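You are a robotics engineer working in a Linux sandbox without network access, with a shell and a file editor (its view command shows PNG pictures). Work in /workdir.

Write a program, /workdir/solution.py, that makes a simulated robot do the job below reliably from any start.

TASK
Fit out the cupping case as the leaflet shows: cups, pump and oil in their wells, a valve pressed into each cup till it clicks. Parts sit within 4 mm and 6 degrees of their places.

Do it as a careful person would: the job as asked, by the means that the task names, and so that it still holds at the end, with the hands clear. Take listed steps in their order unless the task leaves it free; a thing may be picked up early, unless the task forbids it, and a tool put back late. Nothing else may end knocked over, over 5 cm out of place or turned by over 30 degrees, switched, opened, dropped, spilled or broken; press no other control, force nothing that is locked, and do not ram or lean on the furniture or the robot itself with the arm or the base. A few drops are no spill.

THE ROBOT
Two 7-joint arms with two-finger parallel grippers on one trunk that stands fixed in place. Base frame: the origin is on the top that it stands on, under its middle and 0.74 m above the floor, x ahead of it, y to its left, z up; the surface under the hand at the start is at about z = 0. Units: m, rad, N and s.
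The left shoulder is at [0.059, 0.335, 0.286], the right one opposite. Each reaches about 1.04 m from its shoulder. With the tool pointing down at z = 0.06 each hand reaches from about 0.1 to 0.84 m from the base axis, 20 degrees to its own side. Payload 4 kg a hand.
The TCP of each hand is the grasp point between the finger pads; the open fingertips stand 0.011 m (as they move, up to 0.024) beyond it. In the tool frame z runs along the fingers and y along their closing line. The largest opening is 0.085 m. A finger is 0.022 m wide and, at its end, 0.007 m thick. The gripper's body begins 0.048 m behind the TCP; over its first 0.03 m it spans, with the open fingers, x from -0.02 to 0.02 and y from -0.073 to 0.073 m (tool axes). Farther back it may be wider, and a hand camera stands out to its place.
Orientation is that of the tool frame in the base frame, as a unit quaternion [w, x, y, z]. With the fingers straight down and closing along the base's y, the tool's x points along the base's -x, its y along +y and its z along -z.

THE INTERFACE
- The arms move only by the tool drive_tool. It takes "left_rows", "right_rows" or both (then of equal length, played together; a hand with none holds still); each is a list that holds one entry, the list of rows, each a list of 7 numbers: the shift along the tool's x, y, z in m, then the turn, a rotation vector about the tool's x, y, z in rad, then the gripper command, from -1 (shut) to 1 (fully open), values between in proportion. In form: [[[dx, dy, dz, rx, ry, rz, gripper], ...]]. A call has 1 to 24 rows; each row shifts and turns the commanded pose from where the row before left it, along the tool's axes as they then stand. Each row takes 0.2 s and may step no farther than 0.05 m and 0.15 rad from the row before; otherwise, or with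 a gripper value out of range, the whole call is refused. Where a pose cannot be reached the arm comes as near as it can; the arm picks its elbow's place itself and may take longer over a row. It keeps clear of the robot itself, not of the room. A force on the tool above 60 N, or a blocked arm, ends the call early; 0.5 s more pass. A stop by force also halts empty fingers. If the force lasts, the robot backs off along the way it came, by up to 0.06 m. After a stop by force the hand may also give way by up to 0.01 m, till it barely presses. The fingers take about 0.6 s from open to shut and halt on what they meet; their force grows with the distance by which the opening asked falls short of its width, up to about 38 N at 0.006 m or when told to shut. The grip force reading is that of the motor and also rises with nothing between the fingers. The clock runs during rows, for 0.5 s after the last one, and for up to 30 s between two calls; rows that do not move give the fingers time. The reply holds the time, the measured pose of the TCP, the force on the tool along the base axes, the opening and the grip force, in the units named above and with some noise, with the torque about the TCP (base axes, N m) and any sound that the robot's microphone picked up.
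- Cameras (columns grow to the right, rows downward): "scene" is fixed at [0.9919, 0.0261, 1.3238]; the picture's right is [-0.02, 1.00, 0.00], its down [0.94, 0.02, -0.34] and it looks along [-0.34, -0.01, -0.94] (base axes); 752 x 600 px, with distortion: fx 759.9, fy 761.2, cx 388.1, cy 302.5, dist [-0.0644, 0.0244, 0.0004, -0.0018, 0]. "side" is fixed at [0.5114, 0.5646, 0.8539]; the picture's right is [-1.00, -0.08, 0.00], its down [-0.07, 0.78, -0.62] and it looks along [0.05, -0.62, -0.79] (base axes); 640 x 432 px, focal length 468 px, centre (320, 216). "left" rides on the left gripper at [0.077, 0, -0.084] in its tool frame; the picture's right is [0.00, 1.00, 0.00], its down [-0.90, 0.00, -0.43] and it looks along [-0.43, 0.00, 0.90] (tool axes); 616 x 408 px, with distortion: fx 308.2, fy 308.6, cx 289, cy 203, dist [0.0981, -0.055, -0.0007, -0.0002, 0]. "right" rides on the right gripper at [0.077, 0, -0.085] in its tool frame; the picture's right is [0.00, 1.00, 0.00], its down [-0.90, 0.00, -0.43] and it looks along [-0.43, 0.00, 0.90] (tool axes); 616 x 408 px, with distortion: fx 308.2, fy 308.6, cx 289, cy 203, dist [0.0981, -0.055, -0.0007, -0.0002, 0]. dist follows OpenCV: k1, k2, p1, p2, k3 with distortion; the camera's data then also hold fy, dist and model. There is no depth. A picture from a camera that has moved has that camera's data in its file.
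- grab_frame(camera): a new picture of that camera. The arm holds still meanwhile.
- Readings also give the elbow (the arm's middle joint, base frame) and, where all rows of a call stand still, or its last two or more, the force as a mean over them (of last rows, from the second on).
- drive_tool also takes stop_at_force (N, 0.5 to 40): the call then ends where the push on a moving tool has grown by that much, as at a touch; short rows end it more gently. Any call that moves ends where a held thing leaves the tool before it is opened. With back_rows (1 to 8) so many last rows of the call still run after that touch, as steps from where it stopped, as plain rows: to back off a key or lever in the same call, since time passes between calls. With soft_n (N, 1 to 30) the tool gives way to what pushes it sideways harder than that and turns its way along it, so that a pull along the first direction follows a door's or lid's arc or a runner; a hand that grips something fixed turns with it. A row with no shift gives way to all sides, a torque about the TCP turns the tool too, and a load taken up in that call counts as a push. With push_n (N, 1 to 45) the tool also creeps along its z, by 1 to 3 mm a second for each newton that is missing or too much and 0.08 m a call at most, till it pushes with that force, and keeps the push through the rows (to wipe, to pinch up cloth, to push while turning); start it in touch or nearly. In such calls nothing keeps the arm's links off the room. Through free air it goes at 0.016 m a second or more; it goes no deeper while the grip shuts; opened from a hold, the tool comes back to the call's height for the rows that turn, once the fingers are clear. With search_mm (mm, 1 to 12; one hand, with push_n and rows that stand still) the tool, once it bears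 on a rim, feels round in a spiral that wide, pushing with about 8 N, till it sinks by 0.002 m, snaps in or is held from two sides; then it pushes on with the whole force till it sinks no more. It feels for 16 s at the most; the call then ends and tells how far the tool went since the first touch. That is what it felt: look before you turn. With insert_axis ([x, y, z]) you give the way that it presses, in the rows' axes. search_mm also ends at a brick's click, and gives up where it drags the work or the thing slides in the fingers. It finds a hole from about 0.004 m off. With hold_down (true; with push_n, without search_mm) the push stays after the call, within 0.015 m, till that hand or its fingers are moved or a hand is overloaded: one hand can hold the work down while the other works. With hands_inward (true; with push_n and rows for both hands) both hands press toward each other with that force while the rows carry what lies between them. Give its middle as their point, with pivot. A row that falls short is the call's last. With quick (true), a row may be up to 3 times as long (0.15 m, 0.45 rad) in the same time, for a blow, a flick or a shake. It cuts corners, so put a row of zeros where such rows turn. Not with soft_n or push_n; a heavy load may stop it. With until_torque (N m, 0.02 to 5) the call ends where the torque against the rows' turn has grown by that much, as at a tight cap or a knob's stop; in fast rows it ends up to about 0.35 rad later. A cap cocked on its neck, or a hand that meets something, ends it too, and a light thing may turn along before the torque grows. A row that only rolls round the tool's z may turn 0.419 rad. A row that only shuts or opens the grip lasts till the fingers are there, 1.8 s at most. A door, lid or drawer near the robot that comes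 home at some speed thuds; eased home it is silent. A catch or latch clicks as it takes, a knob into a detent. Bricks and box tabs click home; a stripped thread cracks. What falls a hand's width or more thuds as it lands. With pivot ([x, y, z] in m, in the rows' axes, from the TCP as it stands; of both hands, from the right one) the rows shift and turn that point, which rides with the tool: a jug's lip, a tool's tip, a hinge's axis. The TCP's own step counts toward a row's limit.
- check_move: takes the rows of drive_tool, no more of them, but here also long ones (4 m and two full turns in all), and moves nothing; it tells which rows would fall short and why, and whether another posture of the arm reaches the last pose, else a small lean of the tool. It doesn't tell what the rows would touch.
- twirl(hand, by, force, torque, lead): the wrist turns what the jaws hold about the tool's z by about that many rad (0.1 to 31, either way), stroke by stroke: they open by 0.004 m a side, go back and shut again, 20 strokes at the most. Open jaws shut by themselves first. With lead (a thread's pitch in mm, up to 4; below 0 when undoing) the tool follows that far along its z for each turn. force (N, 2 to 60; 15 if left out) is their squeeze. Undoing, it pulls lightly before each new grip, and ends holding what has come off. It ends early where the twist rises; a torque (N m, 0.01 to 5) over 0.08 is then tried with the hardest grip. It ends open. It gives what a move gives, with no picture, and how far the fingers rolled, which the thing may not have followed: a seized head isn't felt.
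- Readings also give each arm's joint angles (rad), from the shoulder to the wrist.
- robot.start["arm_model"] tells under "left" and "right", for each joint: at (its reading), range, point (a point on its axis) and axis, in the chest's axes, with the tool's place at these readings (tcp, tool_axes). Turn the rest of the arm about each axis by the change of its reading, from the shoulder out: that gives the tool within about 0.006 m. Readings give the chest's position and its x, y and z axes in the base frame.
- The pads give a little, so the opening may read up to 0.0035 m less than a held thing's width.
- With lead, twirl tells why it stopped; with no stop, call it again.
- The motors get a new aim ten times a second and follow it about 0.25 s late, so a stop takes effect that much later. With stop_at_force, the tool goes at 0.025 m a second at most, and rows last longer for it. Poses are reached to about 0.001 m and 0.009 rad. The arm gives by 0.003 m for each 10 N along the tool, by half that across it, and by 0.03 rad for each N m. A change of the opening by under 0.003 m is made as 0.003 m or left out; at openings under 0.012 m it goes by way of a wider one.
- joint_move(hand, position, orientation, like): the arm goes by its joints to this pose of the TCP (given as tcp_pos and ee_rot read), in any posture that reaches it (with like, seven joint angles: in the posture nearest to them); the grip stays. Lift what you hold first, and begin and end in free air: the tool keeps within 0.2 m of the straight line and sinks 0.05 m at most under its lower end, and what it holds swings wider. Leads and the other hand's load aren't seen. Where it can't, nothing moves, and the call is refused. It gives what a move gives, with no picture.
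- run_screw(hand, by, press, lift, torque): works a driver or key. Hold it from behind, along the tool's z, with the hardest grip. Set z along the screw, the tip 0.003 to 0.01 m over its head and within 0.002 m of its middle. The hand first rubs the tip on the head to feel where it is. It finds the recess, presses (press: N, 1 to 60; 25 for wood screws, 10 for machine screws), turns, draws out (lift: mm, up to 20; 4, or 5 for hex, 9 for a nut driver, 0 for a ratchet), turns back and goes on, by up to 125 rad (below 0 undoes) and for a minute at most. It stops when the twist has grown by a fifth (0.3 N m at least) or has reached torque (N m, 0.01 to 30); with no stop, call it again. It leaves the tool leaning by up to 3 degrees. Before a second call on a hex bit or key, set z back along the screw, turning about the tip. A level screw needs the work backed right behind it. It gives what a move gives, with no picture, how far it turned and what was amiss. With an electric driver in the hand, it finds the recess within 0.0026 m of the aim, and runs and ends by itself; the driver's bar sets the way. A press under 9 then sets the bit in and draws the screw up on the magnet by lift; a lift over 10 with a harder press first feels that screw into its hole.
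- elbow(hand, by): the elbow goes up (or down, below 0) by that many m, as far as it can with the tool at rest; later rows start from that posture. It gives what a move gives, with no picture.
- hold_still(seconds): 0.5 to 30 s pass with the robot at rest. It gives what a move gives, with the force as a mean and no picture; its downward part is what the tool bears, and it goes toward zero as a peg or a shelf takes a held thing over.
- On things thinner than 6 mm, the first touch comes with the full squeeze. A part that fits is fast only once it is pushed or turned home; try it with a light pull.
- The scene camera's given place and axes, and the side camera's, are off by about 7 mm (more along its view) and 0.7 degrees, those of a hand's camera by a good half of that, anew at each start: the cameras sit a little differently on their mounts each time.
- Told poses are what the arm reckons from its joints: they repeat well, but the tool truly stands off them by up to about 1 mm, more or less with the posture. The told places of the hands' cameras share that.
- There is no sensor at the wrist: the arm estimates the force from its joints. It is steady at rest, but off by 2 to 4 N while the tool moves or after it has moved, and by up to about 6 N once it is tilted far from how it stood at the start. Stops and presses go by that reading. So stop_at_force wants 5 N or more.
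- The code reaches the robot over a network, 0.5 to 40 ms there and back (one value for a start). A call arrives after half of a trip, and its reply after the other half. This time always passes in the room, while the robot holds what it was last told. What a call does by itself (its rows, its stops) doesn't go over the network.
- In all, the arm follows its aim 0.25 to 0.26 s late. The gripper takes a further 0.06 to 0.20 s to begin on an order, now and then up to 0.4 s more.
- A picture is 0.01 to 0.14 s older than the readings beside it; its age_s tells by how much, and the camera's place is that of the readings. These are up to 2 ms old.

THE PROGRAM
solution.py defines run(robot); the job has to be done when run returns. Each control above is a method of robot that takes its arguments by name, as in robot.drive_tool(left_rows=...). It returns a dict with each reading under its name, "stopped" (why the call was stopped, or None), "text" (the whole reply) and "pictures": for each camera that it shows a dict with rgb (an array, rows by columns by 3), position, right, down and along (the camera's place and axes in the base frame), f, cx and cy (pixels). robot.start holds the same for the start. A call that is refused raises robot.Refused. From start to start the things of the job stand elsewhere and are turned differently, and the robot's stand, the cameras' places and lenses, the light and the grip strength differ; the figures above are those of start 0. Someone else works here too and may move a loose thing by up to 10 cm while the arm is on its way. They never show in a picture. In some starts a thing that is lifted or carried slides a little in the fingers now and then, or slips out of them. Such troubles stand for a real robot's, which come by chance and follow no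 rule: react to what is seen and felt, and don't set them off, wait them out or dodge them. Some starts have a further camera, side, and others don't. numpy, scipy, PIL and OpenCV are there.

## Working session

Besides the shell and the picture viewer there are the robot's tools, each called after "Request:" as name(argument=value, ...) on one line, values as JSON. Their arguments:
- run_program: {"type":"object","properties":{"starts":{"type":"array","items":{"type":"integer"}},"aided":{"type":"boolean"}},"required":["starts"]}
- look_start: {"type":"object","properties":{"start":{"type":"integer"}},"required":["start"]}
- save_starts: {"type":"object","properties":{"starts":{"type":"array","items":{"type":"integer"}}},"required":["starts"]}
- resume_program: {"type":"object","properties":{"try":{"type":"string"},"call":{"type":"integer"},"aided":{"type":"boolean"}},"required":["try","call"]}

Start 0 reads:
clock: 0.0
left_tcp_pos: [0.4164, 0.1954, 0.3225]
left_ee_rot: [0.0, 0.0, 1.0, 0.0]
left_force: [0.0, 0.0, 0.0]
left_ft_torque: [0.0, 0.0, 0.0]
left_opening: 0.0852
left_grasp_force: 0.1
left_joint angles: [-0.175, 0.237, -0.675, 1.595, 0.15, 1.363, 2.623]
left_elbow: [0.1519, 0.3531, 0.696]
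right_tcp_pos: [0.4238, -0.1784, 0.3337]
right_ee_rot: [0.0, -0.001, 1.0, 0.001]
right_force: [0.0, 0.0, 0.0]
right_ft_torque: [0.0, 0.0, 0.0]
right_opening: 0.0852
right_grasp_force: 0.1
right_joint angles: [-0.298, 0.326, -0.949, 1.524, 0.265, 1.426, 2.482]
right_elbow: [0.1821, -0.3761, 0.686]
chest position: [-0.0003, 0.0, 0.2856]
chest axes: [[1.0, 0.0, 0.0], [0.0, 1.0, 0.0], [0.0, 0.0, 1.0]]
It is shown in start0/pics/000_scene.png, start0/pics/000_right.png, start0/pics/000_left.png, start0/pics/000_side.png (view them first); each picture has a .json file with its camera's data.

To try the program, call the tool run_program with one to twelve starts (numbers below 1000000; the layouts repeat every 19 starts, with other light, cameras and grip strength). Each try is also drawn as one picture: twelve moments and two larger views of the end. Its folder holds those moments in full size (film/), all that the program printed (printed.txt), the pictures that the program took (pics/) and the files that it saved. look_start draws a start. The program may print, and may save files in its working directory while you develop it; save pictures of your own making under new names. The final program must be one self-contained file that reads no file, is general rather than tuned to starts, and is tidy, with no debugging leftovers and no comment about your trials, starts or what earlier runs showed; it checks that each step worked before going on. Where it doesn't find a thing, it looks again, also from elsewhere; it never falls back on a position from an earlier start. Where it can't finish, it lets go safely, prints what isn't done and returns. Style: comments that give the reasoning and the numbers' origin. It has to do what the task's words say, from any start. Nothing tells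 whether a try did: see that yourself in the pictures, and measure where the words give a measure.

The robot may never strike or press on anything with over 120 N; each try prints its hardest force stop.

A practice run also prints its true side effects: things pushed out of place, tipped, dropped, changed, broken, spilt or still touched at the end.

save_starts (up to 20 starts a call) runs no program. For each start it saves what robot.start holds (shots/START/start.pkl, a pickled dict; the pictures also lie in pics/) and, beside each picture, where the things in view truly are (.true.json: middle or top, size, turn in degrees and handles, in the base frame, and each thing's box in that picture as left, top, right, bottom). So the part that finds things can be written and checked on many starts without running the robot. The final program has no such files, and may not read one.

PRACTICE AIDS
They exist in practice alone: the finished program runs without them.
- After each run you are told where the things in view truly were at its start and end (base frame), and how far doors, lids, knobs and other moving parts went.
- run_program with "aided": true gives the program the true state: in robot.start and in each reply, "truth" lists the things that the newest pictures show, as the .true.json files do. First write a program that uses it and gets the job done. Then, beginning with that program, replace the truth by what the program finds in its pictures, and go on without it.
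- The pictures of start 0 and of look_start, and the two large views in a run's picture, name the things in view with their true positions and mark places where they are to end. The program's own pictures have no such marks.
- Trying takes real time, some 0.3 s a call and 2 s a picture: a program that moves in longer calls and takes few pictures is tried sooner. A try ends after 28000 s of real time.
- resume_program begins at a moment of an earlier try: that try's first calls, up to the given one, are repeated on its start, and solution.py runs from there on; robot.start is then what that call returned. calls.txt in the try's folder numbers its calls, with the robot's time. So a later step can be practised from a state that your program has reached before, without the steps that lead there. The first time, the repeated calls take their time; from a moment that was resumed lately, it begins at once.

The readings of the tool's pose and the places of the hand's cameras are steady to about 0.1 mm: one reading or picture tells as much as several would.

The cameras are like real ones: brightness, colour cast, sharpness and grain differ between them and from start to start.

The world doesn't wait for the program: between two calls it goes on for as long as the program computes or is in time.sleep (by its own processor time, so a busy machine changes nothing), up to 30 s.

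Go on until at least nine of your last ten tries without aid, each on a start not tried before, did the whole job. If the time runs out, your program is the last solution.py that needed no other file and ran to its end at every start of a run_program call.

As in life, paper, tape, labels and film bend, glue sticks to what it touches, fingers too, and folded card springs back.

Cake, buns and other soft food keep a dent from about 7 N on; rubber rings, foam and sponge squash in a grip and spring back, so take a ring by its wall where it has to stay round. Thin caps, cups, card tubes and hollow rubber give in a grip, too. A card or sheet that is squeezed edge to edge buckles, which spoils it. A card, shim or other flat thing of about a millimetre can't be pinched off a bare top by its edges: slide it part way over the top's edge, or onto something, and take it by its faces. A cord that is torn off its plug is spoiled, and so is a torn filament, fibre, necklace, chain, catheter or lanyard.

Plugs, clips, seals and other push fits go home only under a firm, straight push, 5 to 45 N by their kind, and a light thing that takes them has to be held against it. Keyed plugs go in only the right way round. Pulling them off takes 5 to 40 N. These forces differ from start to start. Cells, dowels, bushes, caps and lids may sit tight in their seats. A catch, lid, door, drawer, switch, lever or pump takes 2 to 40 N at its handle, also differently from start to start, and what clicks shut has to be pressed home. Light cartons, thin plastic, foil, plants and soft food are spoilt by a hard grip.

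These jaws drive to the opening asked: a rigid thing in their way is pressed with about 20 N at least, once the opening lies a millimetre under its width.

```bash
cd /workdir; ls -laR . | head -60; nproc; python3 -c "import cv2, scipy, numpy; print(cv2.__version__, scipy.__version__, numpy.__version__)"; pip list 2>/dev/null
```

```text
.:
total 16
drwxr-xr-x  4 agent agent 4096 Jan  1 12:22 .
drwxr-xr-x 22 root  root  4096 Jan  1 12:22 ..
drwxr-xr-x  2 agent agent 4096 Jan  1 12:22 pics
drwxr-xr-x  3 agent agent 4096 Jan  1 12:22 start0

./pics:
total 8
drwxr-xr-x 2 agent agent 4096 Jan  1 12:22 .
drwxr-xr-x 4 agent agent 4096 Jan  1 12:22 ..

./start0:
total 12
drwxr-xr-x 3 agent agent 4096 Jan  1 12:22 .
drwxr-xr-x 4 agent agent 4096 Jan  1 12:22 ..
drwxr-xr-x 2 agent agent 4096 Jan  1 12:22 pics

./start0/pics:
total 2184
drwxr-xr-x 2 agent agent   4096 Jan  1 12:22 .
drwxr-xr-x 3 agent agent   4096 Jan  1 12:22 ..
-rw-r--r-- 1 agent agent    276 Jan  1  1970 000_left.json
-rw-r--r-- 1 agent agent 483660 Jan  1  1970 000_left.png
-rw-r--r-- 1 agent agent    273 Jan  1  1970 000_right.json
-rw-r--r-- 1 agent agent 375272 Jan  1  1970 000_right.png
-rw-r--r-- 1 agent agent    276 Jan  1  1970 000_scene.json
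-rw-r--r-- 1 agent agent 800359 Jan  1  1970 000_scene.png
-rw-r--r-- 1 agent agent    199 Jan  1  1970 000_side.json
-rw-r--r-- 1 agent agent 540871 Jan  1  1970 000_side.png
2
4.12.0 1.16.1 2.3.5
```

View /workdir/start0/pics/000_scene.png

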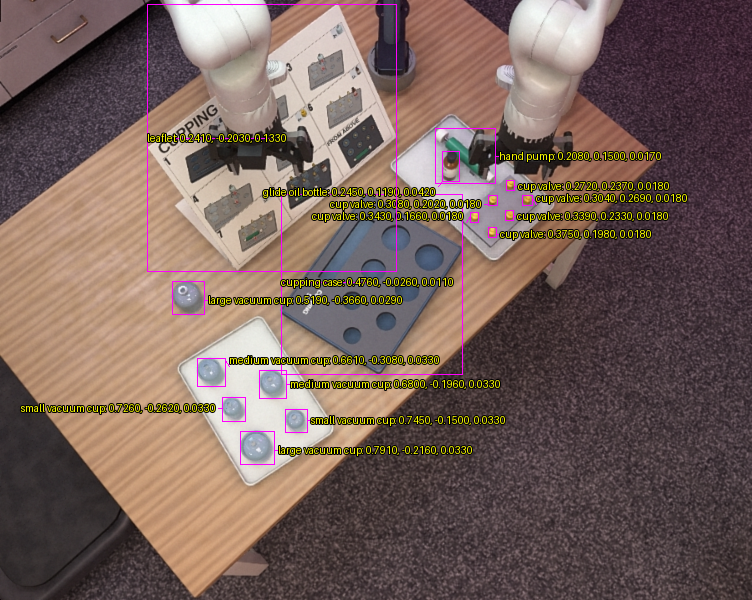

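View /workdir/start0/pics/000_right.png

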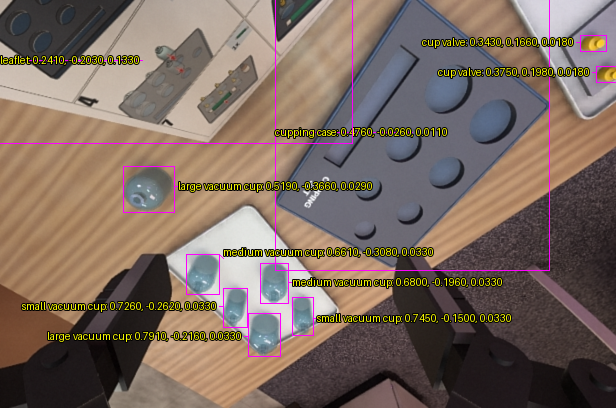

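View /workdir/start0/pics/000_left.png

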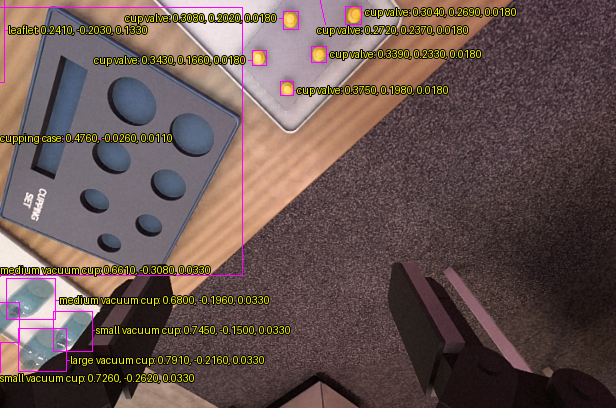

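View /workdir/start0/pics/000_side.png

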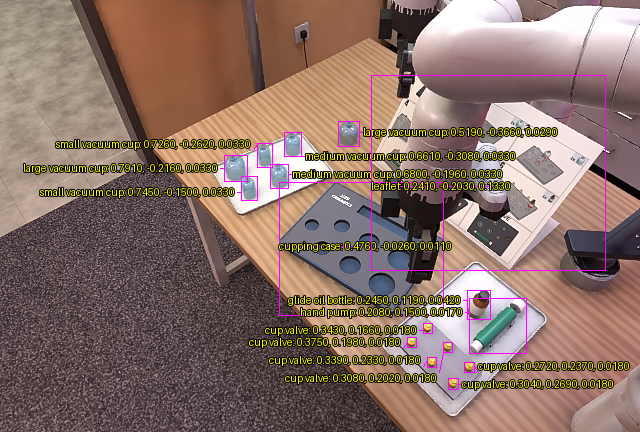

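Request:
save_starts(starts=[0,1,2,3,4,5,6,7,8,9,10,11,12,13,14,15,16,17,18])

```text
shots/0: start.pkl, pics/000_scene.true.json, pics/000_right.true.json, pics/000_left.true.json, pics/000_side.true.json
shots/1: start.pkl, pics/000_scene.true.json, pics/000_right.true.json, pics/000_left.true.json, pics/000_side.true.json
shots/2: start.pkl, pics/000_scene.true.json, pics/000_right.true.json, pics/000_left.true.json, pics/000_side.true.json
shots/3: start.pkl, pics/000_scene.true.json, pics/000_right.true.json, pics/000_left.true.json, pics/000_side.true.json
shots/4: start.pkl, pics/000_scene.true.json, pics/000_right.true.json, pics/000_left.true.json, pics/000_side.true.json
shots/5: start.pkl, pics/000_scene.true.json, pics/000_right.true.json, pics/000_left.true.json, pics/000_side.true.json
shots/6: start.pkl, pics/000_scene.true.json, pics/000_right.true.json, pics/000_left.true.json, pics/000_side.true.json
shots/7: start.pkl, pics/000_scene.true.json, pics/000_right.true.json, pics/000_left.true.json, pics/000_side.true.json
shots/8: start.pkl, pics/000_scene.true.json, pics/000_right.true.json, pics/000_left.true.json, pics/000_side.true.json
shots/9: start.pkl, pics/000_scene.true.json, pics/000_right.true.json, pics/000_left.true.json, pics/000_side.true.json
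shots/10: start.pkl, pics/000_scene.true.json, pics/000_right.true.json, pics/000_left.true.json, pics/000_side.true.json
shots/11: start.pkl, pics/000_scene.true.json, pics/000_right.true.json, pics/000_left.true.json, pics/000_side.true.json
shots/12: start.pkl, pics/000_scene.true.json, pics/000_right.true.json, pics/000_left.true.json, pics/000_side.true.json
shots/13: start.pkl, pics/000_scene.true.json, pics/000_right.true.json, pics/000_left.true.json, pics/000_side.true.json
shots/14: start.pkl, pics/000_scene.true.json, pics/000_right.true.json, pics/000_left.true.json, pics/000_side.true.json
shots/15: start.pkl, pics/000_scene.true.json, pics/000_right.true.json, pics/000_left.true.json, pics/000_side.true.json
shots/16: start.pkl, pics/000_scene.true.json, pics/000_right.true.json, pics/000_left.true.json, pics/000_side.true.json
shots/17: start.pkl, pics/000_scene.true.json, pics/000_right.true.json, pics/000_left.true.json, pics/000_side.true.json
shots/18: start.pkl, pics/000_scene.true.json, pics/000_right.true.json, pics/000_left.true.json, pics/000_side.true.json
```

```bash
cd /workdir; cat start0/pics/*.json; free -g; python3 --version; python3 -c "import matplotlib" ; python3 -c "import torch"; python3 -c "import sklearn"; python3 -c "import numba"; which gcc g++ cc
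```

```text
{"position": [0.3399, 0.1961, 0.4074], "right": [-0.0005, 1.0, -0.0021], "down": [0.9022, 0.0014, 0.4314], "along": [0.4314, -0.0017, -0.9022], "f": 308.2, "cx": 289.0, "cy": 203.0, "fy": 308.6, "dist": [0.0981, -0.055, -0.0007, -0.0002, 0], "model": "radial", "age_s": 0.047}{"position": [0.3476, -0.179, 0.4192], "right": [-0.0023, 1.0, -0.0001], "down": [0.902, 0.0022, 0.4318], "along": [0.4318, 0.0009, -0.902], "f": 308.2, "cx": 289.0, "cy": 203.0, "fy": 308.6, "dist": [0.0981, -0.055, -0.0007, -0.0002, 0], "model": "radial", "age_s": 0.025}{"position": [0.9919, 0.0261, 1.3238], "right": [-0.0175, 0.9998, 0.0], "down": [0.9413, 0.0165, -0.3371], "along": [-0.337, -0.0059, -0.9415], "f": 759.9, "cx": 388.1, "cy": 302.5, "fy": 761.2, "dist": [-0.0644, 0.0244, 0.0004, -0.0018, 0], "model": "radial", "age_s": 0.023}{"position": [0.5114, 0.5646, 0.8539], "right": [-0.9964, -0.0848, 0.0], "down": [-0.0667, 0.7835, -0.6177], "along": [0.0524, -0.6155, -0.7864], "f": 467.6, "cx": 320.0, "cy": 216.0, "age_s": 0.029}               total        used        free      shared  buff/cache   available
Mem:               3           0           3           0           0           3
Swap:              0           0           0
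Python 3.13.15Traceback (most recent call last):
  File "<string>", line 1, in <module>
    import matplotlib
ModuleNotFoundError: No module named 'matplotlib'
Traceback (most recent call last):
  File "<string>", line 1, in <module>
    import torch
ModuleNotFoundError: No module named 'torch'
Traceback (most recent call last):
  File "<string>", line 1, in <module>
    import sklearn
ModuleNotFoundError: No module named 'sklearn'
Traceback (most recent call last):
  File "<string>", line 1, in <module>
    import numba
ModuleNotFoundError: No module named 'numba'
which: no gcc in (/usr/local/sbin:/usr/local/bin:/usr/sbin:/usr/bin:/sbin:/bin)
which: no g++ in (/usr/local/sbin:/usr/local/bin:/usr/sbin:/usr/bin:/sbin:/bin)
which: no cc in (/usr/local/sbin:/usr/local/bin:/usr/sbin:/usr/bin:/sbin:/bin)
```

```bash
cd /workdir; ls shots/0 shots/0/pics; cat shots/0/pics/000_scene.true.json; python3 -c "
import pickle
d=pickle.load(open('shots/0/start.pkl','rb'))
for k,v in d.items():
    if k!='pictures': print(k, v)
for k,v in d['pictures'].items(): print(k, {a:(b if a!='rgb' else b.shape) for a,b in v.items()})
"
```

```text
shots/0:
pics
start.pkl

shots/0/pics:
000_left.json
000_left.png
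000_left.true.json
000_right.json
000_right.png
000_right.true.json
000_scene.json
000_scene.png
000_scene.true.json
000_side.json
000_side.png
000_side.true.json
{"time_s": 0.0, "things": [{"name": "cupping case", "centre": [0.476, -0.026, 0.011], "size": [0.29, 0.22, 0.022], "yaw": -31.0, "tilt": 0, "foot_top_z": [0.0, 0.022], "box": [281, 194, 462, 374]}, {"name": "large vacuum cup", "centre": [0.519, -0.366, 0.029], "size": [0.052, 0.052, 0.058], "yaw": -137.0, "tilt": 0, "foot_top_z": [0.0, 0.058], "box": [172, 281, 204, 314]}, {"name": "large vacuum cup", "centre": [0.791, -0.216, 0.033], "size": [0.052, 0.052, 0.058], "yaw": 125.0, "tilt": 0, "foot_top_z": [0.004, 0.062], "box": [240, 431, 274, 464]}, {"name": "medium vacuum cup", "centre": [0.661, -0.308, 0.033], "size": [0.043, 0.043, 0.058], "yaw": 125.0, "tilt": 0, "foot_top_z": [0.004, 0.062], "box": [197, 358, 225, 386]}, {"name": "medium vacuum cup", "centre": [0.68, -0.196, 0.033], "size": [0.043, 0.043, 0.058], "yaw": 125.0, "tilt": 0, "foot_top_z": [0.004, 0.062], "box": [259, 370, 286, 398]}, {"name": "small vacuum cup", "centre": [0.726, -0.262, 0.033], "size": [0.034, 0.034, 0.058], "yaw": 125.0, "tilt": 0, "foot_top_z": [0.004, 0.062], "box": [222, 397, 245, 421]}, {"name": "small vacuum cup", "centre": [0.745, -0.15, 0.033], "size": [0.034, 0.034, 0.058], "yaw": 125.0, "tilt": 0, "foot_top_z": [0.004, 0.062], "box": [285, 409, 307, 432]}, {"name": "hand pump", "centre": [0.208, 0.15, 0.017], "size": [0.15, 0.026, 0.026], "yaw": -135.0, "tilt": 5, "foot_top_z": [0.003, 0.031], "box": [435, 128, 495, 183]}, {"name": "glide oil bottle", "centre": [0.245, 0.119, 0.042], "size": [0.03, 0.03, 0.075], "yaw": 17.0, "tilt": 0, "foot_top_z": [0.004, 0.079], "box": [442, 151, 459, 181]}, {"name": "cup valve",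 "centre": [0.375, 0.198, 0.018], "size": [0.015, 0.015, 0.026], "yaw": 135.0, "tilt": 0, "foot_top_z": [0.005, 0.031], "box": [488, 227, 496, 237]}, {"name": "cup valve", "centre": [0.343, 0.166, 0.018], "size": [0.015, 0.015, 0.026], "yaw": 135.0, "tilt": 0, "foot_top_z": [0.005, 0.031], "box": [470, 212, 478, 222]}, {"name": "cup valve", "centre": [0.339, 0.233, 0.018], "size": [0.015, 0.015, 0.026], "yaw": 135.0, "tilt": 0, "foot_top_z": [0.005, 0.031], "box": [505, 210, 513, 220]}, {"name": "cup valve", "centre": [0.308, 0.202, 0.018], "size": [0.015, 0.015, 0.026], "yaw": 135.0, "tilt": 0, "foot_top_z": [0.005, 0.031], "box": [488, 195, 497, 205]}, {"name": "cup valve", "centre": [0.304, 0.269, 0.018], "size": [0.015, 0.015, 0.026], "yaw": 135.0, "tilt": 0, "foot_top_z": [0.005, 0.031], "box": [522, 195, 532, 205]}, {"name": "cup valve", "centre": [0.272, 0.237, 0.018], "size": [0.015, 0.015, 0.026], "yaw": 135.0, "tilt": 0, "foot_top_z": [0.005, 0.031], "box": [506, 180, 514, 190]}, {"name": "leaflet", "centre": [0.241, -0.203, 0.133], "size": [0.42, 0.193, 0.265], "yaw": 135.0, "tilt": 0, "foot_top_z": [0.0, 0.265], "box": [147, 4, 396, 271]}]}stopped None
text clock: 0.0
left_tcp_pos: [0.4164, 0.1954, 0.3225]
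left_ee_rot: [0.0, 0.0, 1.0, 0.0]
left_force: [0.0, 0.0, 0.0]
left_ft_torque: [0.0, 0.0, 0.0]
left_opening: 0.0852
left_grasp_force: 0.1
left_joint angles: [-0.175, 0.237, -0.675, 1.595, 0.15, 1.363, 2.623]
left_elbow: [0.1519, 0.3531, 0.696]
right_tcp_pos: [0.4238, -0.1784, 0.3337]
right_ee_rot: [0.0, -0.001, 1.0, 0.001]
right_force: [0.0, 0.0, 0.0]
right_ft_torque: [0.0, 0.0, 0.0]
right_opening: 0.0852
right_grasp_force: 0.1
right_joint angles: [-0.298, 0.326, -0.949, 1.524, 0.265, 1.426, 2.482]
right_elbow: [0.1821, -0.3761, 0.686]
chest position: [-0.0003, 0.0, 0.2856]
chest axes: [[1.0, 0.0, 0.0], [0.0, 1.0, 0.0], [0.0, 0.0, 1.0]]
clock 0.0
left_tcp_pos [0.4164, 0.1954, 0.3225]
left_ee_rot [0.0, 0.0, 1.0, 0.0]
left_force [0.0, 0.0, 0.0]
left_ft_torque [0.0, 0.0, 0.0]
left_opening 0.0852
left_grasp_force 0.1
left_joint angles [-0.175, 0.237, -0.675, 1.595, 0.15, 1.363, 2.623]
left_elbow [0.1519, 0.3531, 0.696]
right_tcp_pos [0.4238, -0.1784, 0.3337]
right_ee_rot [0.0, -0.001, 1.0, 0.001]
right_force [0.0, 0.0, 0.0]
right_ft_torque [0.0, 0.0, 0.0]
right_opening 0.0852
right_grasp_force 0.1
right_joint angles [-0.298, 0.326, -0.949, 1.524, 0.265, 1.426, 2.482]
right_elbow [0.1821, -0.3761, 0.686]
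chest position [-0.0003, 0.0, 0.2856]
chest axes [[1.0, 0.0, 0.0], [0.0, 1.0, 0.0], [0.0, 0.0, 1.0]]
arm_model {'left': {'at': [-0.17506, 0.23667, -0.67492, 1.59436, 0.15045, 1.36345, 2.62375], 'range': [[-3.05433, 3.05433], [-2.19911, 2.19911], [-3.05433, 3.05433], [0.03491, 2.53073], [-3.05433, 3.05433], [-2.04204, 2.04204], [-3.05433, 3.05433]], 'point': [[0.06, 0.33, -0.1283], [0.0591, 0.3353, 0.0], [0.1065, 0.3502, 0.2046], [0.1522, 0.3532, 0.41], [0.3265, 0.2467, 0.368], [0.4165, 0.1953, 0.3462], [0.4164, 0.1952, 0.1787]], 'axis': [[0.0, 0.0, -1.0], [-0.1742, 0.9847, 0.0], [0.2309, 0.0408, 0.9721], [0.4621, 0.8746, -0.1465], [0.8505, -0.4839, -0.2059], [0.4945, 0.8692, 0.0002], [0.0, 0.0003, -1.0]], 'slides': [False, False, False, False, False, False, False], 'tcp': [0.4164, 0.1953, 0.0367], 'tool_axes': [[-1.0, -0.0006, 0.0], [-0.0006, 1.0, 0.0003], [0.0, 0.0003, -1.0]]}, 'right': {'at': [-0.29863, 0.32655, -0.94894, 1.52332, 0.26512, 1.42663, 2.48116], 'range': [[-3.05433, 3.05433], [-2.19911, 2.19911], [-3.05433, 3.05433], [0.03491, 2.53073], [-3.05433, 3.05433], [-2.04204, 2.04204], [-3.05433, 3.05433]], 'point': [[0.06, -0.33, -0.1283], [0.0584, -0.3351, 0.0], [0.121, -0.3611, 0.1993], [0.1819, -0.3759, 0.4002], [0.3409, -0.2439, 0.3724], [0.4235, -0.1793, 0.3574], [0.4235, -0.1787, 0.1899]], 'axis': [[0.0, 0.0, 1.0], [0.2942, 0.9557, 0.0], [-0.3065, 0.0944, -0.9472], [-0.5644, 0.7832, 0.2607], [-0.7801, -0.6094, 0.1416], [-0.6154, 0.7882, 0.0014], [-0.0007, -0.0023, 1.0]], 'slides': [False, False, False, False, False, False, False], 'tcp': [0.4236, -0.1784, 0.0479], 'tool_axes': [[-1.0, -0.0024, -0.0007], [-0.0024, 1.0, 0.0023], [0.0007, 0.0023, -1.0]]}}
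scene {'position': array([0.9919, 0.0261, 1.3238]), 'right': array([-0.0175,  0.9998,  0.    ]), 'down': array([ 0.9413,  0.0165, -0.3371]), 'along': array([-0.337 , -0.0059, -0.9415]), 'f': 759.9, 'cx': 388.1, 'cy': 302.5, 'fy': 761.2, 'dist': array([-0.0644,  0.0244,  0.0004, -0.0018,  0.    ]), 'model': 'radial', 'age_s': 0.023, 'rgb': (600, 752, 3)}
right {'position': array([ 0.3476, -0.179 ,  0.4192]), 'right': array([-2.3e-03,  1.0e+00, -1.0e-04]), 'down': array([0.902 , 0.0022, 0.4318]), 'along': array([ 4.318e-01,  9.000e-04, -9.020e-01]), 'f': 308.2, 'cx': 289.0, 'cy': 203.0, 'fy': 308.6, 'dist': array([ 0.0981, -0.055 , -0.0007, -0.0002,  0.    ]), 'model': 'radial', 'age_s': 0.025, 'rgb': (408, 616, 3)}
left {'position': array([0.3399, 0.1961, 0.4074]), 'right': array([-5.0e-04,  1.0e+00, -2.1e-03]), 'down': array([0.9022, 0.0014, 0.4314]), 'along': array([ 0.4314, -0.0017, -0.9022]), 'f': 308.2, 'cx': 289.0, 'cy': 203.0, 'fy': 308.6, 'dist': array([ 0.0981, -0.055 , -0.0007, -0.0002,  0.    ]), 'model': 'radial', 'age_s': 0.047, 'rgb': (408, 616, 3)}
side {'position': array([0.5114, 0.5646, 0.8539]), 'right': array([-0.9964, -0.0848,  0.    ]), 'down': array([-0.0667,  0.7835, -0.6177]), 'along': array([ 0.0524, -0.6155, -0.7864]), 'f': 467.6, 'cx': 320.0, 'cy': 216.0, 'age_s': 0.029, 'rgb': (432, 640, 3)}
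```

```bash
cd /workdir; mkdir -p v; python3 -c "
import cv2, numpy as np
for g in range(0,19,4):
    ims=[cv2.imread(f'shots/{i}/pics/000_scene.png') for i in range(g,min(g+4,19))]
    ims=[cv2.resize(i,(752,600)) for i in ims]
    while len(ims)<4: ims.append(np.zeros_like(ims[0]))
    cv2.imwrite(f'v/sc{g}.png',np.vstack([np.hstack(ims[:2]),np.hstack(ims[2:])]))
"
```

```text
(no output)
```

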